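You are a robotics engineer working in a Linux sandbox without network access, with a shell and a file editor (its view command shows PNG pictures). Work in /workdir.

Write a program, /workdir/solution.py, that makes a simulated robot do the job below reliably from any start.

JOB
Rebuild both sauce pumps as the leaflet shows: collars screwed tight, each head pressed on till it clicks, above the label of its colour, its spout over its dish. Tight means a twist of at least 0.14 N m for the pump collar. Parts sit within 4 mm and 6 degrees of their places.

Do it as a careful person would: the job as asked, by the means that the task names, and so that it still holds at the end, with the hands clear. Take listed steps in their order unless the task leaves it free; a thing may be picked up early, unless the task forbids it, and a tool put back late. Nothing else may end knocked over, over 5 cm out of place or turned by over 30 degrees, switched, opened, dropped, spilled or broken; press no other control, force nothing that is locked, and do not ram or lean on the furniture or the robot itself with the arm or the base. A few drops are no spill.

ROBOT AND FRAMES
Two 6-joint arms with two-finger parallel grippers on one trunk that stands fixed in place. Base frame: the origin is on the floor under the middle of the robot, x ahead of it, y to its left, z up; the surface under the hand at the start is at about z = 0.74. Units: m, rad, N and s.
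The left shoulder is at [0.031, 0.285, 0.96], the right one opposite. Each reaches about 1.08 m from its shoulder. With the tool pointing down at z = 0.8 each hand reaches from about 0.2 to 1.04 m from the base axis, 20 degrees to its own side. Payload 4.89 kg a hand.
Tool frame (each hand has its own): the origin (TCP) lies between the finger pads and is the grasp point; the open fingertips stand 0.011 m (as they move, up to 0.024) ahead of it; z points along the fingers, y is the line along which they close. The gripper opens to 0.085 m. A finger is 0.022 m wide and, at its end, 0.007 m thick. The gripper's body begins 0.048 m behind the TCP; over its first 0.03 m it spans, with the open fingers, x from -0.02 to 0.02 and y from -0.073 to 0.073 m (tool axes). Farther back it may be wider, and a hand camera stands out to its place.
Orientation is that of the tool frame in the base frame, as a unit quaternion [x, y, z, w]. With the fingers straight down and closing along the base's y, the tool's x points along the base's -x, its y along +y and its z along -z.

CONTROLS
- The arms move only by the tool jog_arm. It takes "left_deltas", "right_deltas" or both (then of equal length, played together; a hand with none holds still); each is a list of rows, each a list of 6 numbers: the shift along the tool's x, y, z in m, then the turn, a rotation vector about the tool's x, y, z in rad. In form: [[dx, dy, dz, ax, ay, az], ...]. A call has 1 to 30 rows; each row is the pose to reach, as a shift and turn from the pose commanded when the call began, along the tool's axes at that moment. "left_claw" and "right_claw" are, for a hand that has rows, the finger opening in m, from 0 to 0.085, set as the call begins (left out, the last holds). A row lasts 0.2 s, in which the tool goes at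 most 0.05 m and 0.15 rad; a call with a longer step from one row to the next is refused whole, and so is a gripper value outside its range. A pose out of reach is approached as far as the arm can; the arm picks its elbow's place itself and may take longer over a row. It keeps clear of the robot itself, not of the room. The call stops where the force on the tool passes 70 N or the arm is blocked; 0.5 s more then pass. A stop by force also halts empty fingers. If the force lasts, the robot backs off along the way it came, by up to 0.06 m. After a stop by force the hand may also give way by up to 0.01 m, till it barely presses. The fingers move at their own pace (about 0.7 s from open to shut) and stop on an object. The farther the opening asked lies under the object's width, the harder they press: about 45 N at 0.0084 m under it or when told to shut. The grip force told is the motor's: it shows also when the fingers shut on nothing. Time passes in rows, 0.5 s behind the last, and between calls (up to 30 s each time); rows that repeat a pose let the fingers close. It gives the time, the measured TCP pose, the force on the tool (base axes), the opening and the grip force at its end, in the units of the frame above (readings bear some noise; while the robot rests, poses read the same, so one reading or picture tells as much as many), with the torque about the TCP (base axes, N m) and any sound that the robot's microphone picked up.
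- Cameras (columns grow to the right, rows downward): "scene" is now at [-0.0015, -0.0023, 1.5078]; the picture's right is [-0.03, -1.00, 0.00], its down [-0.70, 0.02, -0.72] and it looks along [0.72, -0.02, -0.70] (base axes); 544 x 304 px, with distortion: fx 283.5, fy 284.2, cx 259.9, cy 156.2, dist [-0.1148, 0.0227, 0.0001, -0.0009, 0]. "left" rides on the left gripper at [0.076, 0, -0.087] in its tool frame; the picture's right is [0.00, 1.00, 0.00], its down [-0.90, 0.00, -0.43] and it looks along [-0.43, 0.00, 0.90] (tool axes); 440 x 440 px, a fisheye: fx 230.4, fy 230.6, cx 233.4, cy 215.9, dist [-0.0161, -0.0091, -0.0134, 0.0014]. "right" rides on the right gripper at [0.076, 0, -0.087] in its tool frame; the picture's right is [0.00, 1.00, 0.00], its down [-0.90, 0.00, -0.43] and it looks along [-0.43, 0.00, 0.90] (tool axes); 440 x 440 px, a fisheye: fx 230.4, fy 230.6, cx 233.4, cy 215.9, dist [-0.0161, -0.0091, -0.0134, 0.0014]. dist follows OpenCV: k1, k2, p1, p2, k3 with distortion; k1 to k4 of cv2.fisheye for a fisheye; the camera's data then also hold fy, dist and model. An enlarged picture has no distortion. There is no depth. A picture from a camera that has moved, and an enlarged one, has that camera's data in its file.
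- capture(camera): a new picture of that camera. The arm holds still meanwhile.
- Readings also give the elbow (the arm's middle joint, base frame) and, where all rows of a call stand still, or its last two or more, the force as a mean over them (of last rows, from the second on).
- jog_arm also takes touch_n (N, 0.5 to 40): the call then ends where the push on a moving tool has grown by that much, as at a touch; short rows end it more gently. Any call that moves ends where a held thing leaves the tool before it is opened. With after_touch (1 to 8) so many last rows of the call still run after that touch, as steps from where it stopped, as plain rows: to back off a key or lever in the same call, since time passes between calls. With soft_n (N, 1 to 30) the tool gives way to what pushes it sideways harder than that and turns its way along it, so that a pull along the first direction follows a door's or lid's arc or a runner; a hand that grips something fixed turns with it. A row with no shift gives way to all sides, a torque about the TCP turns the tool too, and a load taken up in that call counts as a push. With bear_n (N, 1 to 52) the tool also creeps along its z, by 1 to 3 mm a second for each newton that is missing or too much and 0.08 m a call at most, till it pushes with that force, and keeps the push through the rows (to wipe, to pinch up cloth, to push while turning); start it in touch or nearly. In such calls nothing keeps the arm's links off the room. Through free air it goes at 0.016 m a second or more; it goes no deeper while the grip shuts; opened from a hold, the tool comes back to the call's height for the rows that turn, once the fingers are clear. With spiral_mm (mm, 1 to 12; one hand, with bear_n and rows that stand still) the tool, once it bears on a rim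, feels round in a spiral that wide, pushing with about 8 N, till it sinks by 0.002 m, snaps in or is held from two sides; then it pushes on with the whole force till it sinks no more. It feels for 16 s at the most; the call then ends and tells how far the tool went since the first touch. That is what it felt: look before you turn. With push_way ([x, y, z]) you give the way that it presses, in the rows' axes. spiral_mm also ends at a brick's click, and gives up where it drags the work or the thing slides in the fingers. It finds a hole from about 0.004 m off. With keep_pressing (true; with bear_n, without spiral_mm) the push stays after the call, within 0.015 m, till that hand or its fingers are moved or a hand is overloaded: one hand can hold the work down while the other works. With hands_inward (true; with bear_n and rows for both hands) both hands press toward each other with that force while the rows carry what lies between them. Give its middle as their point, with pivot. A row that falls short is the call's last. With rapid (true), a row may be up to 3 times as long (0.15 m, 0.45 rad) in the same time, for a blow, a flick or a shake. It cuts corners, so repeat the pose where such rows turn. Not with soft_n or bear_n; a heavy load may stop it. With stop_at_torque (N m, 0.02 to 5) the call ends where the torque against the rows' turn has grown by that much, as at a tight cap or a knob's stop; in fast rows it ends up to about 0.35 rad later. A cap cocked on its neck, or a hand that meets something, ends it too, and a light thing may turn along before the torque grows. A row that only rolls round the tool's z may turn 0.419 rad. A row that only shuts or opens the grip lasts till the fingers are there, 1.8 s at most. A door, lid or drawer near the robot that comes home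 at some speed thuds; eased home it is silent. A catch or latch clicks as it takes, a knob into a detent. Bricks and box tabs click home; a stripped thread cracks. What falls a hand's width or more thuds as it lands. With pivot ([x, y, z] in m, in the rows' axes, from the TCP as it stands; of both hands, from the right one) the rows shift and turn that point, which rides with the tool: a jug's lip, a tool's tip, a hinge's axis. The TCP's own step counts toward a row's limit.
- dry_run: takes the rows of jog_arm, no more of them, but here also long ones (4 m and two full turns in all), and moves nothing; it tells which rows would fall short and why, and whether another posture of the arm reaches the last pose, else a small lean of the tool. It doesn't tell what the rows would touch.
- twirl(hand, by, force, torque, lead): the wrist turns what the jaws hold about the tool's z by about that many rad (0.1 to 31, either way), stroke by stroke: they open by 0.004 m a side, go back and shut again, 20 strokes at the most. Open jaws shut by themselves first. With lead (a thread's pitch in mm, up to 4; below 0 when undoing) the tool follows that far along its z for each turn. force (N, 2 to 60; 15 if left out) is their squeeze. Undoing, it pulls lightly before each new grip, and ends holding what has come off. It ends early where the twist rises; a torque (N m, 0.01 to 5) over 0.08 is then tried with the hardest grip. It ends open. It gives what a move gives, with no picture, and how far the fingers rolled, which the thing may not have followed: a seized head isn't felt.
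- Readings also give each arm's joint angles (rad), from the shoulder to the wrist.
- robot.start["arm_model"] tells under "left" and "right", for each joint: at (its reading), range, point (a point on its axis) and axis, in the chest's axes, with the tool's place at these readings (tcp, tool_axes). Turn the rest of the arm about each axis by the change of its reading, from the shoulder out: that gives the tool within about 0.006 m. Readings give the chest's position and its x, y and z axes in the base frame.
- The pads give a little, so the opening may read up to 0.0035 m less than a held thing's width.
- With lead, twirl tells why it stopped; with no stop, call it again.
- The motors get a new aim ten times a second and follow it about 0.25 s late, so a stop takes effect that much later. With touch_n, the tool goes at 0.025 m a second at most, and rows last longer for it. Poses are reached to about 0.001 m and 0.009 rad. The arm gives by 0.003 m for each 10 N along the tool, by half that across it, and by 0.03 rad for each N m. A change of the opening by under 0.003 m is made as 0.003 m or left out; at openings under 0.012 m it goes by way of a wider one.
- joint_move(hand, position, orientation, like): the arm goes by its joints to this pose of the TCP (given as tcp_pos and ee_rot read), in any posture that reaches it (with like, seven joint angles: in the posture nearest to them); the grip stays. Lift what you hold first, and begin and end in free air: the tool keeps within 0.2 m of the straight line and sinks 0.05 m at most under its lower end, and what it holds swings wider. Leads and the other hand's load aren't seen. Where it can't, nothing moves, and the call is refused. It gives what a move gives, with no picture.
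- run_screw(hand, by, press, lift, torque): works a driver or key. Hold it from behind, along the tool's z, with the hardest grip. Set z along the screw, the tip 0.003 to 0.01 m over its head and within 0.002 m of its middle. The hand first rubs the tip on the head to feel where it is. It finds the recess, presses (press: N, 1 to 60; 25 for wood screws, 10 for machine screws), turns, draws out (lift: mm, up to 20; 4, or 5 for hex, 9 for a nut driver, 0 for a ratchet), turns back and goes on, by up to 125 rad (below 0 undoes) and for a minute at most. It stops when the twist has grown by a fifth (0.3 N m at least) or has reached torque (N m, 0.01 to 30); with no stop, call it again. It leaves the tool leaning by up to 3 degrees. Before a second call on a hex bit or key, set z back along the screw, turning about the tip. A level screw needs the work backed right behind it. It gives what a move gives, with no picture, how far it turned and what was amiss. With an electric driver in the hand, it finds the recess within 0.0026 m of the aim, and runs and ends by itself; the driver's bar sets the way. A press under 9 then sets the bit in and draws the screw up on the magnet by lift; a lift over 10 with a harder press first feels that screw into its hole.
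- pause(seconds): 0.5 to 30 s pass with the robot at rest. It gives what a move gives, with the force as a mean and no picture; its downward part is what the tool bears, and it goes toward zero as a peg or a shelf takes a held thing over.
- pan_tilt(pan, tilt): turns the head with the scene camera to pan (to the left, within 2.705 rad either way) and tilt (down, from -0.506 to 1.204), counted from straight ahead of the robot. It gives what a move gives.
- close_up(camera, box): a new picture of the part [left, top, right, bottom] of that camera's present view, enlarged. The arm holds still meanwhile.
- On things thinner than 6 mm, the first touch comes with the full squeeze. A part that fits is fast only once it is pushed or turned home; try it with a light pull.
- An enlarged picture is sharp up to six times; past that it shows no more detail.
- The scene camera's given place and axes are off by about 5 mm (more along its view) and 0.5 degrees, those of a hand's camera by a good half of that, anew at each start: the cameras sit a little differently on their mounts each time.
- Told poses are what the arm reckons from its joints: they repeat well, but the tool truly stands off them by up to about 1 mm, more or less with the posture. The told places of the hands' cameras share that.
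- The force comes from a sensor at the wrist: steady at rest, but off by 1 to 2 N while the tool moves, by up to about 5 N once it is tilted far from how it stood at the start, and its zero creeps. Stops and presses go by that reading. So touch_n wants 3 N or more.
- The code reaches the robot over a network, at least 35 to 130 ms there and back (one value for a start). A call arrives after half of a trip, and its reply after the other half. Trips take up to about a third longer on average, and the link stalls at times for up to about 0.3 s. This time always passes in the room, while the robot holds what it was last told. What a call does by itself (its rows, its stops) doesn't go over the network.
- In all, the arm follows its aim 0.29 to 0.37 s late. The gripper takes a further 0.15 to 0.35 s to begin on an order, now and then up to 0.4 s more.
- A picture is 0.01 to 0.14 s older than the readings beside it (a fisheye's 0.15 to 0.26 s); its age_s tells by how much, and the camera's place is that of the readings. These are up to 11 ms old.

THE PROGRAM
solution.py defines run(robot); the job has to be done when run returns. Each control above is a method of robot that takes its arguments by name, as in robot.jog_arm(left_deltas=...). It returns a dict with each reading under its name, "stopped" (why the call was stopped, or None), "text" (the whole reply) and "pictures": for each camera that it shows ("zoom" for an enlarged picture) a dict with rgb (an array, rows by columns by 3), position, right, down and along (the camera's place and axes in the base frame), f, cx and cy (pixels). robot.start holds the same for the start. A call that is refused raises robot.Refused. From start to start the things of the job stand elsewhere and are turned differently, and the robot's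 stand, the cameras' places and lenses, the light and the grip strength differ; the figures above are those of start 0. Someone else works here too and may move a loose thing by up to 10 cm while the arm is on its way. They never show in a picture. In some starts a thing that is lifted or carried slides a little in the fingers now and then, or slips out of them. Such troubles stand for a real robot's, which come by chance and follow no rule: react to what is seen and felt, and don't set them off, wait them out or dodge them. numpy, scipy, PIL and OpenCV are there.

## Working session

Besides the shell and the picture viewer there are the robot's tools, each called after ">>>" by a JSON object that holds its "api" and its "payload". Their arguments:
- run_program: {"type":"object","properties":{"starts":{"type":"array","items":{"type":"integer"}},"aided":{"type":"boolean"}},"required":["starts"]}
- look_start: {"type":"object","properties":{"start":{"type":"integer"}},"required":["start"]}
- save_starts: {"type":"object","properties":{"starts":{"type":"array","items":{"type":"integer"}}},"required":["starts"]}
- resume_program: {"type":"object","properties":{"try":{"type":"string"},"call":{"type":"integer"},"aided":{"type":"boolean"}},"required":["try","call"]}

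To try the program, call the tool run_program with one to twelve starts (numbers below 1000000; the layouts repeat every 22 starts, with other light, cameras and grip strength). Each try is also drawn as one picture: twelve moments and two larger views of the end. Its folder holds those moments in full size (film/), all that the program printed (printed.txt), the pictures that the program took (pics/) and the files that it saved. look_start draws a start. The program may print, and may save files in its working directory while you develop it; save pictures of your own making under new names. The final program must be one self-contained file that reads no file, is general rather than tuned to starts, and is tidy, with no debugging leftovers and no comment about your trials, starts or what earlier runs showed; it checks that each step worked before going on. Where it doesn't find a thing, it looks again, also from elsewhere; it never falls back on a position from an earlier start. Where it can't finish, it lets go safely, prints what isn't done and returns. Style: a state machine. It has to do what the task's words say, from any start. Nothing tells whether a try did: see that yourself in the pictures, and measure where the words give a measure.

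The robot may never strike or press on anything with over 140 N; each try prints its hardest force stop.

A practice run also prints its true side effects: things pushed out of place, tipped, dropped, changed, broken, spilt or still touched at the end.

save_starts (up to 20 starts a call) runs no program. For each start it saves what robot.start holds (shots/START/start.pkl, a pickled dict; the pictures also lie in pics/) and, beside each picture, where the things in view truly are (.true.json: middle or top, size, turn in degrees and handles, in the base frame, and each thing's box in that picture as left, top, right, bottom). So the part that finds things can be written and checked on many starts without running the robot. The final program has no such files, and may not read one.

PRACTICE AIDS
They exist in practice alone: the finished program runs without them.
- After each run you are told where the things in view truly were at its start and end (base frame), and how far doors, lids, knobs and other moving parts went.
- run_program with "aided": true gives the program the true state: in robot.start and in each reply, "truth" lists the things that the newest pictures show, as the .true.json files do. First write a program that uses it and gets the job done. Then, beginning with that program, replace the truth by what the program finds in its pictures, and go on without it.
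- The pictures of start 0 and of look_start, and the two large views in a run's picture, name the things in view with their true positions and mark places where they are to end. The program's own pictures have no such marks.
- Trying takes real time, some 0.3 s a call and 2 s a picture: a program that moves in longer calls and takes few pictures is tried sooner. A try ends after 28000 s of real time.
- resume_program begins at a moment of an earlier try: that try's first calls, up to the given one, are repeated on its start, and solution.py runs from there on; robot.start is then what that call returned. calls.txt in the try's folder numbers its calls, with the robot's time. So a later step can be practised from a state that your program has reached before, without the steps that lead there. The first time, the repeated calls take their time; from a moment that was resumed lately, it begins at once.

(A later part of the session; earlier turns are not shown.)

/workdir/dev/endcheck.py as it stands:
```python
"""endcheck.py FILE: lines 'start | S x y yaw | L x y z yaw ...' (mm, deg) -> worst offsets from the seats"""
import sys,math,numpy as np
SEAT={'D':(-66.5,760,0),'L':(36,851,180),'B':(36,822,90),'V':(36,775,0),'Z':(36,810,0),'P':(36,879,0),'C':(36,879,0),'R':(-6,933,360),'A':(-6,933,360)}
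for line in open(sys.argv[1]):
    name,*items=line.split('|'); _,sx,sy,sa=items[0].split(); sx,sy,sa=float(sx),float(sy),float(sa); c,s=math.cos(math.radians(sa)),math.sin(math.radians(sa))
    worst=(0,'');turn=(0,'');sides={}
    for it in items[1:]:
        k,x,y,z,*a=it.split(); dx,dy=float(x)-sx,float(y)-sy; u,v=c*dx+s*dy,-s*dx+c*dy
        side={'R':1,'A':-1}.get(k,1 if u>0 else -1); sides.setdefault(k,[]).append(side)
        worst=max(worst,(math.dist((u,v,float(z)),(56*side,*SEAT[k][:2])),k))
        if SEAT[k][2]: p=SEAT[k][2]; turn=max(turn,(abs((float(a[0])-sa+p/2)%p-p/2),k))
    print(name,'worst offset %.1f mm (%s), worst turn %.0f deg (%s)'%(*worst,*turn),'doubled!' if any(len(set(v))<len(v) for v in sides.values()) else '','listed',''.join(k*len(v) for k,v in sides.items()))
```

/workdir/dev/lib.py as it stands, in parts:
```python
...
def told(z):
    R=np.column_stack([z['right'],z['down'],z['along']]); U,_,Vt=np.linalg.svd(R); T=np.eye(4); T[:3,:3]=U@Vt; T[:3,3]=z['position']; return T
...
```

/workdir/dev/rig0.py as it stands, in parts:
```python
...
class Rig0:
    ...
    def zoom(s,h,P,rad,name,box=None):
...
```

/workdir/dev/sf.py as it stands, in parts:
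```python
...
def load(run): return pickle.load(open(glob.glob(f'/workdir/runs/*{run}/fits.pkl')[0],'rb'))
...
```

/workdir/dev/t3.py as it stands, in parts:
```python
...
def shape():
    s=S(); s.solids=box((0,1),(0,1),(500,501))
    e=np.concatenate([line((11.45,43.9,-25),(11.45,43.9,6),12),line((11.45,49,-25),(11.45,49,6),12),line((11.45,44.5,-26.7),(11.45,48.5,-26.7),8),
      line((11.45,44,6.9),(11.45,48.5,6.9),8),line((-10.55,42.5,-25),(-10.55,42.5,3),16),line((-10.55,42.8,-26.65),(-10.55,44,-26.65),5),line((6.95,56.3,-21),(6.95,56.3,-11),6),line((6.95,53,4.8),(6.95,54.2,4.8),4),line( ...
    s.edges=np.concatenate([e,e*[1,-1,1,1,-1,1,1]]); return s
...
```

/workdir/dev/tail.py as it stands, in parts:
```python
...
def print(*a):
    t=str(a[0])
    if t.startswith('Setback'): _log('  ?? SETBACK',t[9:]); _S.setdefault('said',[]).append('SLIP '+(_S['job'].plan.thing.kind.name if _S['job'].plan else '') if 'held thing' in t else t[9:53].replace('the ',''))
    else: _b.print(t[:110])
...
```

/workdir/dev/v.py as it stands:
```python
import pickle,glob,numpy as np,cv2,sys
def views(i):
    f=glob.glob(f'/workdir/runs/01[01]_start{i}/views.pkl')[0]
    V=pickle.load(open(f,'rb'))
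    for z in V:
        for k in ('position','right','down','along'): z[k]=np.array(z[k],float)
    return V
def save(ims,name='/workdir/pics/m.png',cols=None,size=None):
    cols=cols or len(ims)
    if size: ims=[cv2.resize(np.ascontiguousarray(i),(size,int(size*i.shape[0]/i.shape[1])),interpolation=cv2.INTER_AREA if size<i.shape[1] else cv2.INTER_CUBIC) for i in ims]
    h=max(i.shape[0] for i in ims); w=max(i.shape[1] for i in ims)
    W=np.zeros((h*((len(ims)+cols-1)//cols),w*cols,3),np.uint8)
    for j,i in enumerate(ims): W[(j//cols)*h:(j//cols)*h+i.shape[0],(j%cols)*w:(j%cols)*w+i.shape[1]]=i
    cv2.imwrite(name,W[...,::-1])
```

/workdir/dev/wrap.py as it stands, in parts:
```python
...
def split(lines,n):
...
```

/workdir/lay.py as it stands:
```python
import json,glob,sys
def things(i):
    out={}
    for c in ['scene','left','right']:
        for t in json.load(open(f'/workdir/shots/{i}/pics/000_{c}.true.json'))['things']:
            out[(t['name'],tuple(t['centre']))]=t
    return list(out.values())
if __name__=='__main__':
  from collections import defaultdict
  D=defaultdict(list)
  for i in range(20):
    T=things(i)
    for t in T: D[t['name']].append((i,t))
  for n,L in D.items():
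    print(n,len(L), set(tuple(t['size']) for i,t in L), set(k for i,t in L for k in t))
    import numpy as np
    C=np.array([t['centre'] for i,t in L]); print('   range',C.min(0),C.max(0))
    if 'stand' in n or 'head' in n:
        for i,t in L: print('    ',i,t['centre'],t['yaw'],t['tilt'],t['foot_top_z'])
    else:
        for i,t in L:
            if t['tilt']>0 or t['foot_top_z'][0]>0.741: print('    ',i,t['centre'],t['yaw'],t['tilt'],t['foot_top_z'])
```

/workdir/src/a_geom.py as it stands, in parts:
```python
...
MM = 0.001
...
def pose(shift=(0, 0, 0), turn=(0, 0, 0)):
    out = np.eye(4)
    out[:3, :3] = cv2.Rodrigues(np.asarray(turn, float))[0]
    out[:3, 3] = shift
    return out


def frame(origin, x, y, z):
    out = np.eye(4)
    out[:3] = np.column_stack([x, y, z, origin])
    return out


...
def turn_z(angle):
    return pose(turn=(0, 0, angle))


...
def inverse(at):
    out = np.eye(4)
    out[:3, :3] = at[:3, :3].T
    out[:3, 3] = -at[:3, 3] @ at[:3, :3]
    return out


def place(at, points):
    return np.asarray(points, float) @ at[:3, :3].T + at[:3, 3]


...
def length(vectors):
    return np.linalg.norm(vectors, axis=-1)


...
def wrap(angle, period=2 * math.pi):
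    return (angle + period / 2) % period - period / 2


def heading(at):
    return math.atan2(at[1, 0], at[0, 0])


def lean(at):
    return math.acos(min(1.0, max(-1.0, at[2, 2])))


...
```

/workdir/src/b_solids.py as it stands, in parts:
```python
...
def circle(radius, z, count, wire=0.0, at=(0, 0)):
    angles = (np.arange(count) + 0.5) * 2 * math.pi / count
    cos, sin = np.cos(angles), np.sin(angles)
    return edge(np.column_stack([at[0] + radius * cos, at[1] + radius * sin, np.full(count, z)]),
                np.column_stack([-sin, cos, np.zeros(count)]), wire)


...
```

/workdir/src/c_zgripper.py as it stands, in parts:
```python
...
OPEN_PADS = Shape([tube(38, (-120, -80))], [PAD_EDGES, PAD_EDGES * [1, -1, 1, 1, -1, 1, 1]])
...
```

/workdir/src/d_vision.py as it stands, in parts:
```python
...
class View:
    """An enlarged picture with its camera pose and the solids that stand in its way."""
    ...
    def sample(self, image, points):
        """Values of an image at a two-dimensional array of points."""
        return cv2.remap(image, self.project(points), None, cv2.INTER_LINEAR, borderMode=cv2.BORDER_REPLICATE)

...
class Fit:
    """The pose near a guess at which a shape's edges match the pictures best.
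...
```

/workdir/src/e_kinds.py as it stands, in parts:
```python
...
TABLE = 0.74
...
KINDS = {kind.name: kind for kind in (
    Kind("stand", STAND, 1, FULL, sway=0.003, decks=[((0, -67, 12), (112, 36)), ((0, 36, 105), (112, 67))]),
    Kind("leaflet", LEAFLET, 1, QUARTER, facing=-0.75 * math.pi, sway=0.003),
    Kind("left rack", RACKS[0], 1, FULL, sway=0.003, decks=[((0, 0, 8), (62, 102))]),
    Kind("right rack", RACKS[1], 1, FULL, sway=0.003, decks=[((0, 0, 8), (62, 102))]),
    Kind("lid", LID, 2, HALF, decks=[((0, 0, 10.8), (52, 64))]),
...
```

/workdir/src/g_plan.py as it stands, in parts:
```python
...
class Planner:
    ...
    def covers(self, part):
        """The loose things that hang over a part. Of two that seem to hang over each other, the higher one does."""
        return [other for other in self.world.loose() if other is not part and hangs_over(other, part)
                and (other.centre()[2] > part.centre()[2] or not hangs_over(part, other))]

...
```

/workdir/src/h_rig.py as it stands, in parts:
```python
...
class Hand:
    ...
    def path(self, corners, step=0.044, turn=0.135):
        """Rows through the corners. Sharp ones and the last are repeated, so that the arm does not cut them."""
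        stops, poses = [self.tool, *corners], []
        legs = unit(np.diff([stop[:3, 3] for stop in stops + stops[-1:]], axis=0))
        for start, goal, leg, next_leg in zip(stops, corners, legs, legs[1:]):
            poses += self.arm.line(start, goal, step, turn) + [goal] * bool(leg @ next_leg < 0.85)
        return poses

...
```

```bash
cd /workdir && grep -n "^def locate" -A32 src/*.py | cut -d- -f3- | head -60; grep -n "HEAD_STEP\|Seat(" src/g_plan.py | head; sed -n '/^class Seat/,/^class /p' src/g_plan.py | head -60; python3 - <<'P'
import json
for h in ('left','right'):
    print(json.load(open(f'/workdir/start0/pics/000_{h}.json')))
P
ls runs/044_start123/pics | head -30
```

```text
src/f_search.py:276:def locate(thing, views, others, play, rise=1.5 * MM, fallen=False):
    """Fit a thing among the others. A head's knob fits whichever way it points, so its spout is sought all round."""
    around = solids_of([other for other in others if other is not thing], thing.centre(), thing.kind.radius + 0.1)
    fit = fit_resting(thing, views, around, play, rise, fallen)
    if "head" in thing.kind.name and abs(fit.pose[2, 2]) > 0.7:
        twist, support = find_spout(fit.pose, views, around)
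        if abs(twist) > 0.2:
            fit = fit_resting(Thing(thing.kind, fit.pose @ turn_z(twist), None), views, around, play, rise, fallen)
        fit.score += 0.2 * min(support - 0.2, 0.0)
        fit.match *= support > -0.15
    return fit
44:DISH_STEP, LID_STEP, COLLAR_STEP, HEAD_STEP = 2, 3, 8, 9
110:    lid = Seat(LID_STEP, "lid", side, 36, 105, 98)
111:    barrel = Seat(4, "barrel", side, 36, 124, 21, guide=lid)
112:    piston = Seat(7, "piston", side, 36, 143, 95, guide=barrel)
113:    return [Seat(DISH_STEP, "dish", side, -66.5, 105, 12), lid, barrel,
114:            Seat(5, "ball", side, 36, 143, 27, guide=barrel), Seat(6, "spring", side, 36, 143, 45, guide=barrel),
115:            piston, Seat(COLLAR_STEP, "collar", side, 36, 184, 138, 130, piston),
116:            Seat(HEAD_STEP, "cream head", side, 36, 184, 177.5, 170, piston)]
156:        if seat.step == HEAD_STEP:
480:                 if abs(grasp.pitch) <= 0.55 * (seat.step == HEAD_STEP)]
class Seat:
    """Where a part belongs on the stand; heights are given in millimetres over the table.

    The part comes in from above at the entry and rests at the height; one that is screwed or
    pressed on goes down further, to its home. The guide is the seat whose part shows the way
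    in. Without one the stand does.
    """

    def __init__(self, step, name, side, y, entry, height, home=None, guide=None):
        self.step, self.kind, self.side, self.guide = step, KINDS[name], side, guide
        self.offset = pose(np.array([56 * side, y, height]) * MM)
        self.entry, self.height, self.home = (TABLE + level * MM for level in (entry, height, home or height))
        self.part, self.fastened, self.done = None, False, False

    def fastens(self):
        return self.home < self.height

    def __str__(self):
        return f"{self.kind.name} of the {'right' if self.side > 0 else 'left'} pump"


def pump_seats(side):
    """One pump's seats, numbered by the leaflet's steps. The head's colour waits for the label."""
    lid = Seat(LID_STEP, "lid", side, 36, 105, 98)
    barrel = Seat(4, "barrel", side, 36, 124, 21, guide=lid)
    piston = Seat(7, "piston", side, 36, 143, 95, guide=barrel)
    return [Seat(DISH_STEP, "dish", side, -66.5, 105, 12), lid, barrel,
            Seat(5, "ball", side, 36, 143, 27, guide=barrel), Seat(6, "spring", side, 36, 143, 45, guide=barrel),
            piston, Seat(COLLAR_STEP, "collar", side, 36, 184, 138, 130, piston),
            Seat(HEAD_STEP, "cream head", side, 36, 184, 177.5, 170, piston)]


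class World:
{'position': [0.4545, 0.1838, 1.1684], 'right': [0.0015, 1.0, -0.0011], 'down': [0.9036, -0.0008, 0.4284], 'along': [0.4284, -0.0017, -0.9036], 'f': 230.4, 'cx': 233.4, 'cy': 215.9, 'fy': 230.6, 'dist': [-0.0161, -0.0091, -0.0134, 0.0014], 'model': 'fisheye', 'age_s': 0.16}
{'position': [0.533, -0.2764, 1.1475], 'right': [0.0009, 1.0, -0.0007], 'down': [0.9031, -0.0006, 0.4294], 'along': [0.4294, -0.001, -0.9031], 'f': 230.4, 'cx': 233.4, 'cy': 215.9, 'fy': 230.6, 'dist': [-0.0161, -0.0091, -0.0134, 0.0014], 'model': 'fisheye', 'age_s': 0.183}
000_left.json
000_left.png
000_right.json
000_right.png
000_scene.json
000_scene.png
002_zoom.json
002_zoom.png
003_zoom.json
003_zoom.png
004_zoom.json
004_zoom.png
005_zoom.json
005_zoom.png
007_zoom.json
007_zoom.png
008_zoom.json
008_zoom.png
009_zoom.json
009_zoom.png
010_zoom.json
010_zoom.png
013_zoom.json
013_zoom.png
014_zoom.json
014_zoom.png
016_zoom.json
016_zoom.png
017_zoom.json
017_zoom.png
```

```bash
cd /workdir && cat > dev/redhead.py <<'E'
"""redhead.py RUNNO ENDFILE: height of the red head over its collar, from the try's last pictures (40 mm = home, 47.5 = loose)"""
from lib import *
import json,os
def pic(j):
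    z=json.load(open(j)); z['rgb']=cv2.imread(j[:-4]+'png')[...,::-1]; return z
for line in open(sys.argv[2]):
    name,*items=line.split('|'); d=f'/workdir/runs/{sys.argv[1]}_start{name}'
    _,sx,sy,sa=items[0].split(); S=pose((float(sx)*MM,float(sy)*MM,TABLE))@turn_z(math.radians(float(sa)))
    js=sorted(glob.glob(d+'/pics/*zoom.json'),key=lambda j:int(os.path.basename(j).split('_')[0]))
    M=frame((0.0759,0.0005,-0.0858),(0,1,0),(-0.9031,0,-0.4294),(-0.4294,0,0.9031)); E={}
    for h,ks in (('left',(0,1,4,5)),('right',(2,3,6,7))):
        V=[View(pic(js[k]),M) for k in ks]; sh=(3*MM,3*MM,4*MM)
        r=max((Fit(OPEN_PADS,g,V,(*sh,.005,.005,.005),g@M,reach=10*MM) for g in [pose(M[:3,2]*q) for q in np.arange(-14,15,7)*MM]),key=lambda f:f.match)
        f=Fit(OPEN_PADS,r.pose,V,(*sh,.015,.015,.015),reach=1.5*MM); E[h]=inverse(M)@inverse(f.pose)@M
    head0=S@pose(np.array([56,36,173.7])*MM); collar0=S@pose(np.array([56,36,130])*MM); out=[]
    for j in js[::-1][:40]:
        z=pic(j); v=View(z,told(z))
        if not v.covers(place(head0,np.array([[0,0,.046],[0,0,0]])),20).all(): continue
        r,g,b=np.exp(v.sample(v.image,place(head0,circle(15,46,16)[None,:,:3])))[0].T
        if np.median(r/g)<1.6 or length(v.eye-head0[:3,3])>.33: continue
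        res=[]
        for h in E:
            v=View(z,told(z)@E[h]); f=Fit(KINDS['red head'].shape,head0,[v],(1.5*MM,1.5*MM,5*MM,.02,.02,.03),reach=8*MM)
            res.append((length((f.pose-head0)[:2,3]),h[0],f))
        for e,h,f in res: out.append('%s%s m%.2f z%.1f off%.1f yaw%+.1f lean%.1f'%(os.path.basename(j)[:3],h,f.match,(f.pose[2,3]-TABLE)/MM,e/MM,math.degrees(wrap(heading(f.pose)-heading(S))),math.degrees(lean(f.pose))))
        if len(out)>=4: break
    print(name,' | '.join(out))
E
cd dev && OMP_NUM_THREADS=1 python3 redhead.py 044 end044.txt
```

```text
123 482l m0.61 z171.3 off2.0 yaw-1.0 lean0.8 | 482r m0.60 z169.7 off0.2 yaw-0.6 lean0.7 | 473l m0.04 z172.4 off1.0 yaw+0.9 lean0.5 | 473r m0.04 z171.9 off0.5 yaw+0.4 lean0.2
124 523l m0.10 z171.2 off3.0 yaw+0.1 lean1.2 | 523r m0.49 z167.2 off0.6 yaw-0.2 lean0.2 | 521l m0.24 z168.2 off4.0 yaw-0.1 lean1.5 | 521r m0.63 z169.6 off1.0 yaw+0.0 lean0.8
125 664l m0.59 z168.0 off3.2 yaw-1.0 lean0.8 | 664r m0.60 z168.1 off2.1 yaw-0.9 lean0.5 | 662l m0.59 z168.2 off1.8 yaw-0.9 lean0.9 | 662r m0.60 z169.8 off1.9 yaw-0.5 lean0.8
126 435l m0.63 z172.5 off1.8 yaw+0.1 lean0.5 | 435r m0.62 z169.5 off1.2 yaw+0.3 lean0.3 | 433l m0.62 z171.6 off2.2 yaw-0.2 lean0.7 | 433r m0.62 z169.4 off1.1 yaw+0.0 lean0.5
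127 428l m0.61 z168.3 off5.4 yaw+0.6 lean1.0 | 428r m0.70 z169.2 off1.4 yaw+0.6 lean0.3 | 426l m0.51 z171.5 off5.5 yaw+0.7 lean0.9 | 426r m0.54 z169.6 off1.2 yaw+0.3 lean0.6
128 607l m0.60 z160.6 off4.9 yaw+0.2 lean1.1 | 607r m0.60 z169.2 off1.4 yaw+0.3 lean0.4 | 605l m0.35 z164.3 off4.5 yaw-0.8 lean1.8 | 605r m0.61 z168.6 off1.7 yaw+0.0 lean0.1
129 387l m0.57 z168.9 off3.7 yaw+0.1 lean0.7 | 387r m0.60 z169.1 off1.2 yaw+0.1 lean0.9 | 385l m0.64 z170.3 off3.8 yaw-0.1 lean1.0 | 385r m0.65 z169.1 off0.8 yaw-0.1 lean1.0
130 526l m0.59 z170.2 off3.3 yaw-0.1 lean0.5 | 526r m0.64 z169.3 off1.7 yaw+0.1 lean0.9 | 524l m0.55 z170.1 off2.1 yaw+0.3 lean0.2 | 524r m0.55 z169.4 off1.6 yaw+0.3 lean0.7
```

>>> {"api": "run_program", "payload": {"starts": [132,133,134,135,136,137,138,139]}}

```text
start 132: the program ran to its end; ended at 1056 s after 426 calls; force stops 0; side effects: none; picture: runs/045_start132/film.png
truly, at the start (base frame, m): twin pump stand middle [0.827, -0.039, 0.792], turned 85.0 degrees; pump lid middle [0.972, 0.196, 0.753], turned 162.0 degrees; pump barrel middle [0.826, 0.341, 0.809], turned 117.0 degrees; pump spring middle [0.617, 0.144, 0.765], turned -178.0 degrees; pump piston middle [0.886, 0.43, 0.784], turned 105.0 degrees; drip dish middle [0.695, 0.213, 0.748], turned -59.0 degrees; pump lid middle [0.942, -0.292, 0.753], turned 76.0 degrees; pump barrel middle [0.725, -0.225, 0.801], turned 87.0 degrees; valve ball middle [0.653, -0.18, 0.748], turned 65.0 degrees; pump spring middle [0.783, -0.544, 0.765], turned -2.0 degrees; pump piston middle [0.967, -0.455, 0.785], turned -1.0 degrees; drip dish middle [0.645, -0.418, 0.748], turned 5.0 degrees; pump collar middle [0.667, -0.047, 0.748], turned -62.0 degrees; cream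 pump head middle [0.715, 0.412, 0.763], turned -94.0 degrees; pump collar middle [0.807, -0.252, 0.748], turned 35.0 degrees; red pump head middle [0.631, -0.332, 0.761], turned 7.0 degrees
truly, at the end (base frame, m): twin pump stand middle [0.788, -0.021, 0.792], turned 84.0 degrees; pump lid middle [0.757, 0.038, 0.851], turned 83.0 degrees; pump barrel middle [0.757, 0.038, 0.822], turned 83.0 degrees; pump spring middle [0.758, 0.037, 0.81], turned 177.0 degrees; pump piston middle [0.748, -0.074, 0.879], turned 88.0 degrees; drip dish middle [0.86, 0.028, 0.76], turned -109.0 degrees; pump lid middle [0.747, -0.073, 0.851], turned 83.0 degrees; pump barrel middle [0.748, -0.074, 0.822], turned 173.0 degrees; valve ball middle [0.747, -0.074, 0.775], turned 75.0 degrees; pump spring middle [0.749, -0.074, 0.81], turned 92.0 degrees; pump piston middle [0.758, 0.037, 0.879], turned 24.0 degrees; drip dish middle [0.849, -0.083, 0.76], turned -136.0 degrees; pump collar middle [0.757, 0.038, 0.879], turned -114.0 degrees; cream pump head middle [0.79, -0.078, 0.934], turned 85.0 degrees; pump collar middle [0.748, -0.074, 0.879], turned -166.0 degrees; red pump head middle [0.8, 0.034, 0.932], turned 86.0 degrees
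Setback: the barrel does not go down.
Both pumps are rebuilt.

start 133: the program ran to its end; ended at 778 s after 318 calls; force stops 0; side effects: none; picture: runs/045_start133/film.png
truly, at the start (base frame, m): twin pump stand middle [0.802, -0.142, 0.792], turned -85.0 degrees; pump lid middle [0.864, 0.088, 0.753], turned 79.0 degrees; pump barrel middle [0.997, 0.254, 0.801], turned 33.0 degrees; valve ball middle [0.925, 0.272, 0.748], turned -168.0 degrees; pump spring middle [0.741, 0.198, 0.773], turned -4.0 degrees; pump piston middle [0.635, 0.17, 0.784], turned -14.0 degrees; drip dish middle [0.632, -0.178, 0.748], turned -28.0 degrees; pump lid middle [0.897, -0.375, 0.753], turned 24.0 degrees; pump barrel middle [1.027, -0.427, 0.801], turned -20.0 degrees; valve ball middle [0.792, -0.336, 0.748], turned -150.0 degrees; pump spring middle [0.843, -0.58, 0.765], turned 130.0 degrees; pump piston middle [0.706, -0.582, 0.785], turned 141.0 degrees; drip dish middle [0.629, 0.018, 0.748], turned -167.0 degrees; pump collar middle [0.88, 0.344, 0.748], turned 131.0 degrees; cream pump head middle [0.725, 0.347, 0.763], turned -154.0 degrees; pump collar middle [0.712, -0.343, 0.748], turned -177.0 degrees
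truly, at the end (base frame, m): twin pump stand middle [0.802, -0.142, 0.792], turned -85.0 degrees; pump lid middle [0.843, -0.194, 0.851], turned -86.0 degrees; pump barrel middle [0.843, -0.195, 0.822], turned 4.0 degrees; pump spring middle [0.844, -0.195, 0.81], turned 31.0 degrees; pump piston middle [0.843, -0.195, 0.879], turned -5.0 degrees; drip dish middle [0.742, -0.203, 0.76], turned -38.0 degrees; pump lid middle [0.834, -0.083, 0.851], turned 94.0 degrees; pump barrel middle [0.835, -0.083, 0.822], turned 5.0 degrees; valve ball middle [0.843, -0.195, 0.775], turned -180.0 degrees; pump spring middle [0.834, -0.082, 0.81], turned 139.0 degrees; pump piston middle [0.835, -0.082, 0.879], turned 162.0 degrees; drip dish middle [0.731, -0.092, 0.76], turned 47.0 degrees; pump collar middle [0.835, -0.083, 0.879], turned -89.0 degrees; cream pump head middle [0.793, -0.086, 0.933], turned -85.0 degrees; pump collar middle [0.843, -0.195, 0.879], turned 99.0 degrees; red pump head middle [0.801, -0.198, 0.933], turned -85.0 degrees
Both pumps are rebuilt.

start 134: the program ran to its end; ended at 994 s after 428 calls; force stops 0; side effects: none; picture: runs/045_start134/film.png
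truly, at the start (base frame, m): twin pump stand middle [0.878, 0.039, 0.792], turned 85.0 degrees; pump lid middle [0.849, 0.256, 0.753], turned -89.0 degrees; pump barrel middle [1.018, 0.355, 0.801], turned -37.0 degrees; valve ball middle [0.679, 0.186, 0.748], turned -158.0 degrees; pump spring middle [0.674, 0.312, 0.751], turned 149.0 degrees; pump piston middle [1.01, 0.198, 0.784], turned 115.0 degrees; drip dish middle [0.697, 0.132, 0.748], turned -4.0 degrees; pump lid middle [0.936, -0.188, 0.753], turned 31.0 degrees; pump barrel middle [0.898, -0.423, 0.801], turned -17.0 degrees; valve ball middle [0.74, -0.157, 0.748], turned 72.0 degrees; pump spring middle [0.631, -0.177, 0.765], turned 73.0 degrees; pump piston middle [0.972, -0.328, 0.785], turned 91.0 degrees; drip dish middle [0.811, -0.151, 0.748], turned 178.0 degrees; pump collar middle [0.672, 0.259, 0.748], turned -151.0 degrees; cream pump head middle [0.738, 0.511, 0.763], turned 120.0 degrees; pump collar middle [0.651, -0.041, 0.748], turned -131.0 degrees
truly, at the end (base frame, m): twin pump stand middle [0.799, 0.04, 0.792], turned 85.0 degrees; pump lid middle [0.757, -0.012, 0.851], turned -96.0 degrees; pump barrel middle [0.767, 0.099, 0.822], turned -6.0 degrees; pump spring middle [0.766, 0.1, 0.81], turned -51.0 degrees; pump piston middle [0.767, 0.1, 0.879], turned 94.0 degrees; drip dish middle [0.87, 0.089, 0.76], turned -53.0 degrees; pump lid middle [0.767, 0.099, 0.851], turned 84.0 degrees; pump barrel middle [0.757, -0.013, 0.822], turned -96.0 degrees; valve ball middle [0.767, 0.1, 0.775], turned 82.0 degrees; pump spring middle [0.758, -0.012, 0.81], turned 117.0 degrees; pump piston middle [0.757, -0.013, 0.879], turned 139.0 degrees; drip dish middle [0.86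, -0.021, 0.76], turned 128.0 degrees; pump collar middle [0.757, -0.013, 0.879], turned 24.0 degrees; cream pump head middle [0.799, -0.016, 0.933], turned 85.0 degrees; pump collar middle [0.767, 0.099, 0.879], turned 28.0 degrees; red pump head middle [0.808, 0.096, 0.933], turned 85.0 degrees
Both pumps are rebuilt.

start 135: the program ran to its end; ended at 811 s after 354 calls; force stops 0; side effects: none; picture: runs/045_start135/film.png
truly, at the start (base frame, m): twin pump stand middle [0.839, -0.074, 0.792], turned -82.0 degrees; pump lid middle [0.799, 0.182, 0.753], turned 0.0 degrees; pump barrel middle [0.918, 0.138, 0.801], turned 103.0 degrees; valve ball middle [0.618, 0.368, 0.748], turned -23.0 degrees; pump spring middle [0.658, 0.164, 0.765], turned -43.0 degrees; pump piston middle [0.699, 0.108, 0.784], turned -71.0 degrees; drip dish middle [0.616, -0.228, 0.748], turned 4.0 degrees; pump lid middle [0.863, -0.283, 0.753], turned 99.0 degrees; pump barrel middle [0.943, -0.536, 0.801], turned -156.0 degrees; valve ball middle [0.834, -0.393, 0.756], turned 58.0 degrees; pump spring middle [0.631, -0.162, 0.765], turned -114.0 degrees; pump piston middle [0.697, -0.288, 0.785], turned -89.0 degrees; drip dish middle [0.665, -0.355, 0.748], turned -15.0 degrees; pump collar middle [0.938, 0.209, 0.748], turned -123.0 degrees; cream pump head middle [0.674, 0.285, 0.765], turned 99.0 degrees; pump collar middle [0.65, -0.069, 0.748], turned -117.0 degrees
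truly, at the end (base frame, m): twin pump stand middle [0.812, -0.095, 0.792], turned -81.0 degrees; pump lid middle [0.84, -0.034, 0.851], turned 98.0 degrees; pump barrel middle [0.858, -0.144, 0.822], turned 99.0 degrees; valve ball middle [0.84, -0.033, 0.775], turned -67.0 degrees; pump spring middle [0.841, -0.032, 0.81], turned -79.0 degrees; pump piston middle [0.857, -0.144, 0.879], turned -62.0 degrees; drip dish middle [0.738, -0.05, 0.76], turned -107.0 degrees; pump lid middle [0.857, -0.144, 0.851], turned 98.0 degrees; pump barrel middle [0.84, -0.033, 0.822], turned -173.0 degrees; valve ball middle [0.858, -0.144, 0.775], turned 35.0 degrees; pump spring middle [0.856, -0.144, 0.81], turned -74.0 degrees; pump piston middle [0.84, -0.033, 0.879], turned -67.0 degrees; drip dish middle [0.756, -0.16, 0.76], turned -6.0 degrees; pump collar middle [0.84, -0.033, 0.879], turned 49.0 degrees; cream pump head middle [0.799, -0.04, 0.933], turned -81.0 degrees; pump collar middle [0.858, -0.144, 0.879], turned 87.0 degrees
Both pumps are rebuilt.

start 136: the program ran to its end; ended at 917 s after 410 calls; force stops 0; side effects: none; picture: runs/045_start136/film.png
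truly, at the start (base frame, m): twin pump stand middle [0.844, 0.057, 0.792], turned -80.0 degrees; pump lid middle [0.841, 0.271, 0.753], turned -82.0 degrees; pump barrel middle [0.957, 0.333, 0.801], turned 136.0 degrees; valve ball middle [0.598, 0.316, 0.748], turned -103.0 degrees; pump spring middle [0.781, 0.532, 0.765], turned -51.0 degrees; pump piston middle [0.748, 0.411, 0.792], turned -105.0 degrees; drip dish middle [0.647, 0.07, 0.748], turned 92.0 degrees; pump lid middle [0.818, -0.153, 0.753], turned -88.0 degrees; pump barrel middle [0.697, -0.426, 0.801], turned -29.0 degrees; valve ball middle [0.89, -0.243, 0.756], turned -163.0 degrees; pump spring middle [1.052, -0.294, 0.765], turned -110.0 degrees; pump piston middle [0.888, -0.418, 0.785], turned 70.0 degrees; drip dish middle [0.628, -0.021, 0.748], turned -12.0 degrees; pump collar middle [0.67, 0.22, 0.748], turned 45.0 degrees; cream pump head middle [0.677, 0.332, 0.763], turned 21.0 degrees; pump collar middle [0.64, 0.143, 0.748], turned 74.0 degrees
truly, at the end (base frame, m): twin pump stand middle [0.814, 0.139, 0.792], turned -71.0 degrees; pump lid middle [0.831, 0.203, 0.851], turned -72.0 degrees; pump barrel middle [0.831, 0.202, 0.822], turned -162.0 degrees; valve ball middle [0.831, 0.203, 0.775], turned -86.0 degrees; pump piston middle [0.832, 0.202, 0.879], turned -116.0 degrees; drip dish middle [0.734, 0.169, 0.76], turned -54.0 degrees; pump lid middle [0.867, 0.097, 0.851], turned -72.0 degrees; pump barrel middle [0.867, 0.098, 0.822], turned 15.0 degrees; valve ball middle [0.868, 0.098, 0.775], turned 114.0 degrees; pump spring middle [0.868, 0.099, 0.81], turned -87.0 degrees; pump piston middle [0.867, 0.099, 0.879], turned 122.0 degrees; drip dish middle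 [0.77, 0.063, 0.76], turned -143.0 degrees; pump collar middle [0.831, 0.202, 0.879], turned -178.0 degrees; cream pump head middle [0.792, 0.189, 0.933], turned -72.0 degrees; pump collar middle [0.867, 0.098, 0.879], turned -164.0 degrees; red pump head middle [0.828, 0.085, 0.933], turned -72.0 degrees
Setback: the stand is not where it was.
Both pumps are rebuilt.

start 137: the program ran to its end; ended at 992 s after 416 calls; force stops 0; side effects: none; picture: runs/045_start137/film.png
truly, at the start (base frame, m): twin pump stand middle [0.828, 0.036, 0.792], turned -97.0 degrees; pump lid middle [0.86, 0.28, 0.753], turned -89.0 degrees; pump barrel middle [0.948, 0.421, 0.801], turned 97.0 degrees; pump spring middle [0.689, 0.295, 0.765], turned 103.0 degrees; pump piston middle [0.82, 0.533, 0.749], turned -3.0 degrees; drip dish middle [0.637, 0.124, 0.748], turned 142.0 degrees; pump lid middle [1.02, -0.244, 0.753], turned -74.0 degrees; pump barrel middle [0.77, -0.13, 0.801], turned 10.0 degrees; valve ball middle [0.932, -0.382, 0.748], turned 91.0 degrees; pump spring middle [0.842, -0.247, 0.773], turned -58.0 degrees; pump piston middle [0.624, -0.229, 0.785], turned -27.0 degrees; drip dish middle [0.761, -0.219, 0.748], turned 34.0 degrees; pump collar middle [0.743, 0.233, 0.748], turned -162.0 degrees; cream pump head middle [0.631, 0.392, 0.763], turned -21.0 degrees; pump collar middle [0.647, -0.008, 0.748], turned 41.0 degrees; red pump head middle [0.719, -0.251, 0.771], turned -100.0 degrees
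truly, at the end (base frame, m): twin pump stand middle [0.81, 0.027, 0.792], turned -96.0 degrees; pump lid middle [0.852, 0.079, 0.851], turned 83.0 degrees; pump barrel middle [0.841, -0.032, 0.822], turned 83.0 degrees; pump spring middle [0.853, 0.079, 0.81], turned 107.0 degrees; pump piston middle [0.841, -0.032, 0.879], turned -76.0 degrees; drip dish middle [0.751, 0.089, 0.76], turned -74.0 degrees; pump lid middle [0.841, -0.032, 0.851], turned -97.0 degrees; pump barrel middle [0.852, 0.078, 0.822], turned -7.0 degrees; valve ball middle [0.841, -0.032, 0.775], turned 115.0 degrees; pump spring middle [0.841, -0.032, 0.81], turned -71.0 degrees; pump piston middle [0.852, 0.079, 0.879], turned -5.0 degrees; drip dish middle [0.739, -0.021, 0.76], turned -78.0 degrees; pump collar middle [0.841, -0.032, 0.879], turned 13.0 degrees; cream pump head middle [0.81, 0.083, 0.933], turned -96.0 degrees; pump collar middle [0.852, 0.078, 0.879], turned -85.0 degrees; red pump head middle [0.799, -0.027, 0.933], turned -96.0 degrees
Setback: the collar is not where it was.
Both pumps are rebuilt.

start 138: the program ran to its end; ended at 943 s after 413 calls; force stops 0; side effects: none; picture: runs/045_start138/film.png
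truly, at the start (base frame, m): twin pump stand middle [0.843, 0.04, 0.792], turned -95.0 degrees; pump lid middle [0.85, 0.27, 0.753], turned -96.0 degrees; pump barrel middle [0.627, 0.08, 0.801], turned -60.0 degrees; pump spring middle [1.077, 0.211, 0.765], turned -66.0 degrees; pump piston middle [0.76, 0.519, 0.784], turned 174.0 degrees; drip dish middle [0.573, 0.256, 0.748], turned 60.0 degrees; pump lid middle [0.962, -0.182, 0.753], turned -6.0 degrees; pump barrel middle [0.626, -0.262, 0.801], turned -27.0 degrees; valve ball middle [0.648, -0.119, 0.748], turned 63.0 degrees; pump spring middle [1.039, -0.344, 0.765], turned 40.0 degrees; pump piston middle [0.934, -0.417, 0.785], turned 172.0 degrees; drip dish middle [0.638, -0.008, 0.748], turned -115.0 degrees; pump collar middle [0.67, 0.285, 0.748], turned -41.0 degrees; cream pump head middle [0.621, 0.399, 0.753], turned -85.0 degrees; pump collar middle [0.86, -0.125, 0.748], turned -162.0 degrees; red pump head middle [0.662, -0.389, 0.763], turned -6.0 degrees
truly, at the end (base frame, m): twin pump stand middle [0.799, 0.032, 0.792], turned -95.0 degrees; pump lid middle [0.84, 0.085, 0.851], turned 84.0 degrees; pump barrel middle [0.84, 0.084, 0.822], turned -6.0 degrees; pump spring middle [0.84, 0.084, 0.81], turned -59.0 degrees; pump piston middle [0.841, 0.084, 0.879], turned 147.0 degrees; drip dish middle [0.738, 0.093, 0.76], turned -170.0 degrees; pump lid middle [0.831, -0.027, 0.851], turned 84.0 degrees; pump barrel middle [0.831, -0.026, 0.822], turned -6.0 degrees; valve ball middle [0.84, 0.084, 0.775], turned 65.0 degrees; pump piston middle [0.832, -0.026, 0.879], turned -152.0 degrees; drip dish middle [0.729, -0.019, 0.76], turned 16.0 degrees; pump collar middle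 [0.84, 0.084, 0.879], turned 161.0 degrees; cream pump head middle [0.799, 0.088, 0.932], turned -95.0 degrees; pump collar middle [0.831, -0.026, 0.879], turned -108.0 degrees; red pump head middle [0.79, -0.023, 0.933], turned -95.0 degrees
Both pumps are rebuilt.

start 139: the program ran to its end; ended at 878 s after 382 calls; force stops 0; side effects: none; picture: runs/045_start139/film.png
truly, at the start (base frame, m): twin pump stand middle [0.816, -0.016, 0.792], turned -88.0 degrees; pump lid middle [0.94, 0.2, 0.753], turned 1.0 degrees; pump barrel middle [0.632, 0.181, 0.801], turned -83.0 degrees; pump spring middle [0.944, 0.333, 0.751], turned -116.0 degrees; pump piston middle [0.992, 0.37, 0.784], turned -123.0 degrees; drip dish middle [0.643, 0.063, 0.748], turned 43.0 degrees; pump lid middle [0.903, -0.219, 0.753], turned -104.0 degrees; pump barrel middle [0.654, -0.339, 0.801], turned -119.0 degrees; pump spring middle [0.606, -0.028, 0.765], turned -54.0 degrees; pump piston middle [0.658, -0.477, 0.785], turned 150.0 degrees; drip dish middle [0.662, -0.183, 0.748], turned -53.0 degrees; pump collar middle [0.757, 0.445, 0.748], turned -155.0 degrees; cream pump head middle [0.754, 0.428, 0.765], turned -54.0 degrees; pump collar middle [0.922, -0.4, 0.748], turned -97.0 degrees; red pump head middle [0.982, -0.322, 0.763], turned 91.0 degrees
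truly, at the end (base frame, m): twin pump stand middle [0.807, -0.007, 0.792], turned -89.0 degrees; pump lid middle [0.842, 0.05, 0.851], turned -90.0 degrees; pump barrel middle [0.842, 0.049, 0.822], turned -90.0 degrees; pump piston middle [0.842, 0.049, 0.879], turned -136.0 degrees; drip dish middle [0.742, -0.064, 0.76], turned -121.0 degrees; pump lid middle [0.844, -0.062, 0.851], turned -90.0 degrees; pump barrel middle [0.845, -0.062, 0.822], turned -91.0 degrees; pump spring middle [0.842, 0.049, 0.81], turned -44.0 degrees; pump piston middle [0.845, -0.062, 0.879], turned 180.0 degrees; drip dish middle [0.74, 0.048, 0.76], turned 112.0 degrees; pump collar middle [0.842, 0.049, 0.879], turned -80.0 degrees; cream pump head middle [0.8, 0.048, 0.933], turned -89.0 degrees; pump collar middle [0.845, -0.062, 0.879], turned 83.0 degrees; red pump head middle [0.803, -0.062, 0.933], turned -90.0 degrees
Both pumps are rebuilt.
```

```bash
cd /workdir && cat > dev/end045.txt <<'E'
132|S 788 -21 84|L 757 38 851 83|B 757 38 822 83|Z 758 37 810|P 748 -74 879|D 860 28 760|L 747 -73 851 83|B 748 -74 822 173|V 747 -74 775|Z 749 -74 810|P 758 37 879|D 849 -83 760|C 757 38 879|A 790 -78 934 85|C 748 -74 879|R 800 34 932 86
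133|S 802 -142 -85|L 843 -194 851 -86|B 843 -195 822 4|Z 844 -195 810|P 843 -195 879|D 742 -203 760|L 834 -83 851 94|B 835 -83 822 5|V 843 -195 775|Z 834 -82 810|P 835 -82 879|D 731 -92 760|C 835 -83 879|A 793 -86 933 -85|C 843 -195 879|R 801 -198 933 -85
134|S 799 40 85|L 757 -12 851 -96|B 767 99 822 -6|Z 766 100 810|P 767 100 879|D 870 89 760|L 767 99 851 84|B 757 -13 822 -96|V 767 100 775|Z 758 -12 810|P 757 -13 879|D 860 -21 760|C 757 -13 879|A 799 -16 933 85|C 767 99 879|R 808 96 933 85
135|S 812 -95 -81|L 840 -34 851 98|B 858 -144 822 99|V 840 -33 775|Z 841 -32 810|P 857 -144 879|D 738 -50 760|L 857 -144 851 98|B 840 -33 822 -173|V 858 -144 775|Z 856 -144 810|P 840 -33 879|D 756 -160 760|C 840 -33 879|A 799 -40 933 -81|C 858 -144 879
136|S 814 139 -71|L 831 203 851 -72|B 831 202 822 -162|V 831 203 775|P 832 202 879|D 734 169 760|L 867 97 851 -72|B 867 98 822 15|V 868 98 775|Z 868 99 810|P 867 99 879|D 770 63 760|C 831 202 879|A 792 189 933 -72|C 867 98 879|R 828 85 933 -72
137|S 810 27 -96|L 852 79 851 83|B 841 -32 822 83|Z 853 79 810|P 841 -32 879|D 751 89 760|L 841 -32 851 -97|B 852 78 822 -7|V 841 -32 775|Z 841 -32 810|P 852 79 879|D 739 -21 760|C 841 -32 879|A 810 83 933 -96|C 852 78 879|R 799 -27 933 -96
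138|S 799 32 -95|L 840 85 851 84|B 840 84 822 -6|Z 840 84 810|P 841 84 879|D 738 93 760|L 831 -27 851 84|B 831 -26 822 -6|V 840 84 775|P 832 -26 879|D 729 -19 760|C 840 84 879|A 799 88 932 -95|C 831 -26 879|R 790 -23 933 -95
139|S 807 -7 -89|L 842 50 851 -90|B 842 49 822 -90|P 842 49 879|D 742 -64 760|L 844 -62 851 -90|B 845 -62 822 -91|Z 842 49 810|P 845 -62 879|D 740 48 760|C 842 49 879|A 800 48 933 -89|C 845 -62 879|R 803 -62 933 -90
E
python3 dev/endcheck.py dev/end045.txt; python3 dev/bores.py '045_*'; cd dev && OMP_NUM_THREADS=1 python3 redhead.py 045 end045.txt; cd ..; md5sum solution.py bak/solution_v5.py runs/044_start123/solution.py runs/045_start139/solution.py
```

```text
132 worst offset 2.9 mm (Z), worst turn 2 deg (R)  listed LLBBZZPPDDVCCAR
133 worst offset 2.3 mm (P), worst turn 1 deg (L)  listed LLBBZZPPDDVCCAR
134 worst offset 2.3 mm (Z), worst turn 1 deg (L)  listed LLBBZZPPDDVCCAR
135 worst offset 3.0 mm (Z), worst turn 2 deg (B)  listed LLBBVVZZPPDDCCA
136 worst offset 2.8 mm (P), worst turn 4 deg (B)  listed LLBBVVPPDDZCCAR
137 worst offset 1.4 mm (D), worst turn 1 deg (L)  listed LLBBZZPPDDVCCAR
138 worst offset 2.2 mm (P), worst turn 1 deg (L)  listed LLBBZPPDDVCCAR
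139 worst offset 1.5 mm (R), worst turn 2 deg (B)  listed LLBBPPDDZCCAR
132 447l m0.59 z169.8 off1.3 yaw+1.6 lean0.3 | 447r m0.59 z169.0 off0.7 yaw+1.3 lean0.3 | 439l m0.25 z181.6 off1.9 yaw-0.6 lean1.0 | 439r m0.23 z179.6 off0.9 yaw-0.7 lean0.8
133 336l m0.62 z167.8 off3.2 yaw-0.0 lean0.4 | 336r m0.62 z169.0 off1.2 yaw-0.2 lean0.3 | 334l m0.62 z169.0 off2.7 yaw-0.4 lean0.1 | 334r m0.64 z169.7 off0.9 yaw-0.5 lean0.6
134 456l m0.56 z169.3 off1.7 yaw-0.4 lean0.7 | 456r m0.54 z170.1 off5.5 yaw-0.5 lean1.8 | 454l m0.55 z169.4 off2.4 yaw-0.3 lean0.7 | 454r m0.52 z170.1 off4.4 yaw-0.6 lean1.1
135 375l m0.54 z170.6 off3.1 yaw+0.7 lean2.4 | 375r m0.55 z170.2 off1.7 yaw+1.0 lean2.2 | 373l m0.54 z171.4 off4.7 yaw+0.7 lean2.2 | 373r m0.50 z169.8 off1.8 yaw+1.0 lean1.6
136 455l m0.62 z161.6 off3.5 yaw-0.6 lean1.3 | 455r m0.64 z167.5 off1.6 yaw-0.7 lean0.6 | 453l m0.58 z161.6 off2.3 yaw-0.5 lean1.2 | 453r m0.58 z169.0 off2.2 yaw-0.4 lean1.0
137 441l m0.68 z176.1 off3.6 yaw-0.2 lean0.5 | 441r m0.67 z170.4 off1.5 yaw+0.1 lean0.3 | 438l m0.49 z171.9 off2.9 yaw-0.0 lean1.2 | 438r m0.54 z170.0 off1.5 yaw-0.2 lean0.7
138 448l m0.47 z169.7 off2.6 yaw-0.1 lean1.0 | 448r m0.52 z171.5 off1.5 yaw+0.5 lean0.6 | 424l m0.59 z167.4 off5.0 yaw+1.0 lean1.3 | 424r m0.68 z170.0 off2.0 yaw+0.6 lean0.5
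139 428l m0.61 z167.6 off3.7 yaw-0.7 lean0.9 | 428r m0.66 z169.1 off0.9 yaw-0.5 lean0.3 | 426l m0.52 z167.9 off3.5 yaw-0.3 lean0.8 | 426r m0.54 z169.2 off0.8 yaw-0.2 lean0.5
db963a919829e0cbc2a71642bff0cc07  solution.py
db963a919829e0cbc2a71642bff0cc07  bak/solution_v5.py
db963a919829e0cbc2a71642bff0cc07  runs/044_start123/solution.py
db963a919829e0cbc2a71642bff0cc07  runs/045_start139/solution.py
```

View /workdir/pics/m.png

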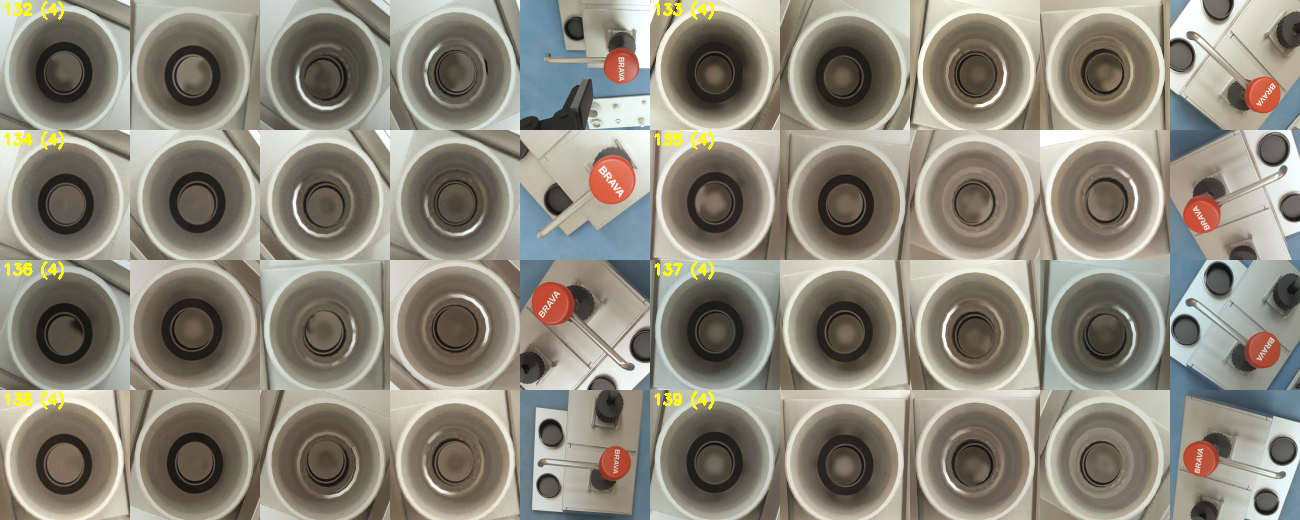

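```bash
cd /workdir && python3 - <<'P'
import glob,cv2,numpy as np
ims=[]
for d in sorted(glob.glob('runs/04[45]_start*')):
    im=cv2.imread(sorted(glob.glob(d+'/film/*.png'))[-1]); h,w=im.shape[:2]
    im=cv2.resize(im[int(.15*h):int(.8*h),int(.17*w):int(.83*w)],(400,222),interpolation=cv2.INTER_CUBIC)
    cv2.putText(im,d.split('start')[1],(4,18),0,.6,(0,255,255),2); ims.append(im)
cv2.imwrite('pics/ends.png',np.vstack([np.hstack(ims[i:i+4]) for i in range(0,16,4)]))
P
cat runs/04[45]_start*/printed.txt | sed 's/.*left the tool.*/SLIP/' | sort | uniq -c; grep -lc "left the tool" runs/04[45]_start*/printed.txt
```

```text
     16 Both pumps are rebuilt.
      9 SLIP
      1 Setback: the barrel does not go down.
      2 Setback: the collar is not where it was.
      1 Setback: the cream head sits askew in the fingers.
      2 Setback: the dish is not where it was.
      2 Setback: the stand is not where it was.
runs/044_start124/printed.txt
runs/044_start125/printed.txt
runs/044_start128/printed.txt
runs/044_start130/printed.txt
```

View /workdir/pics/ends.png

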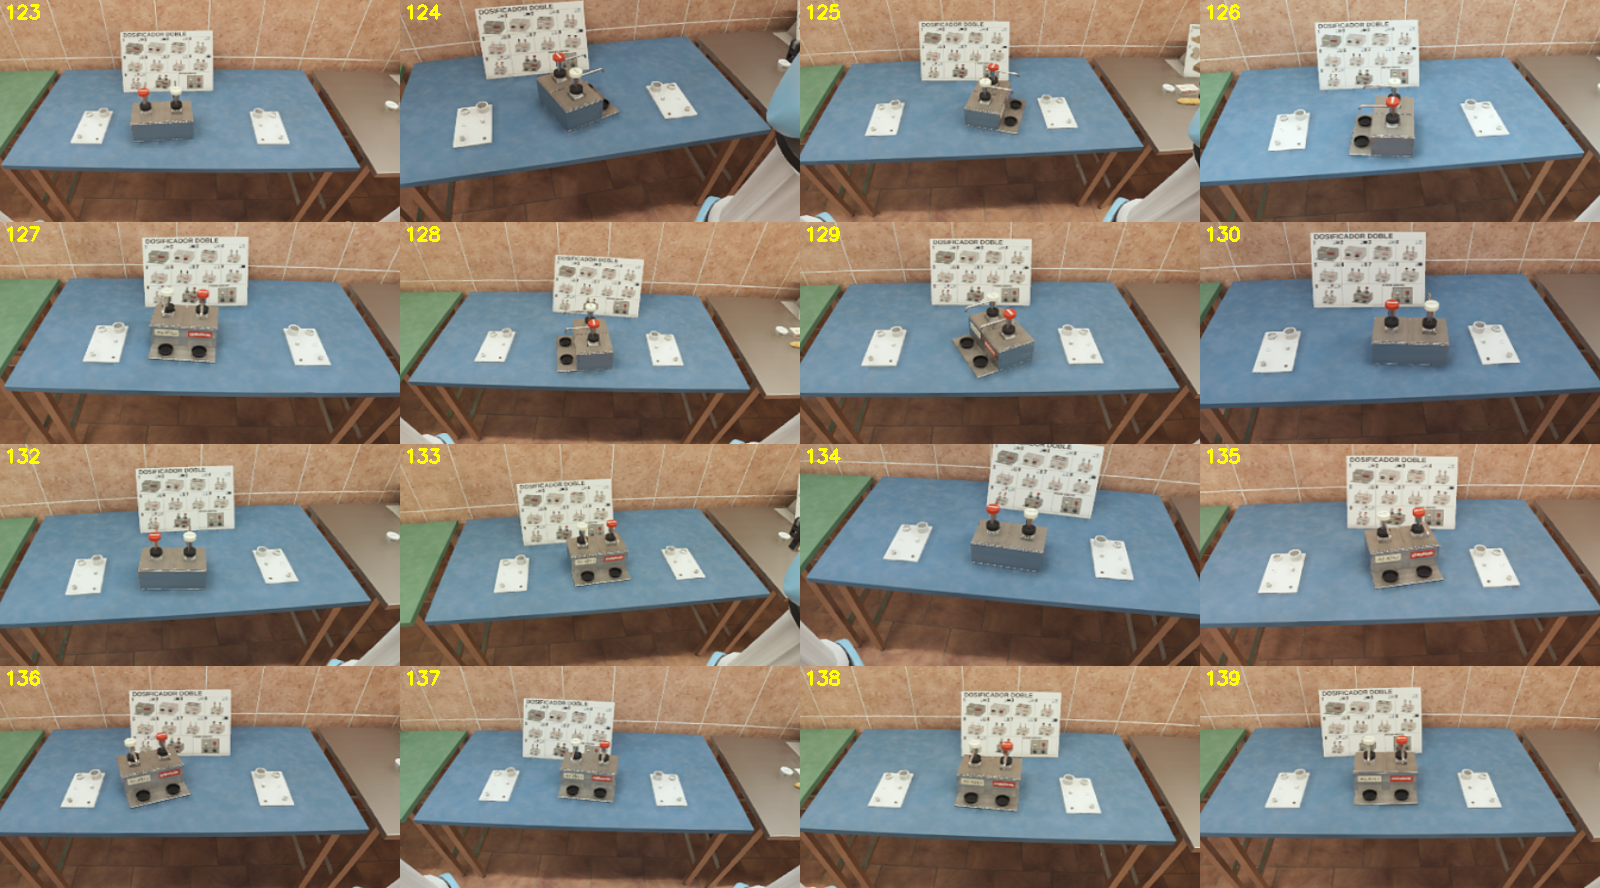

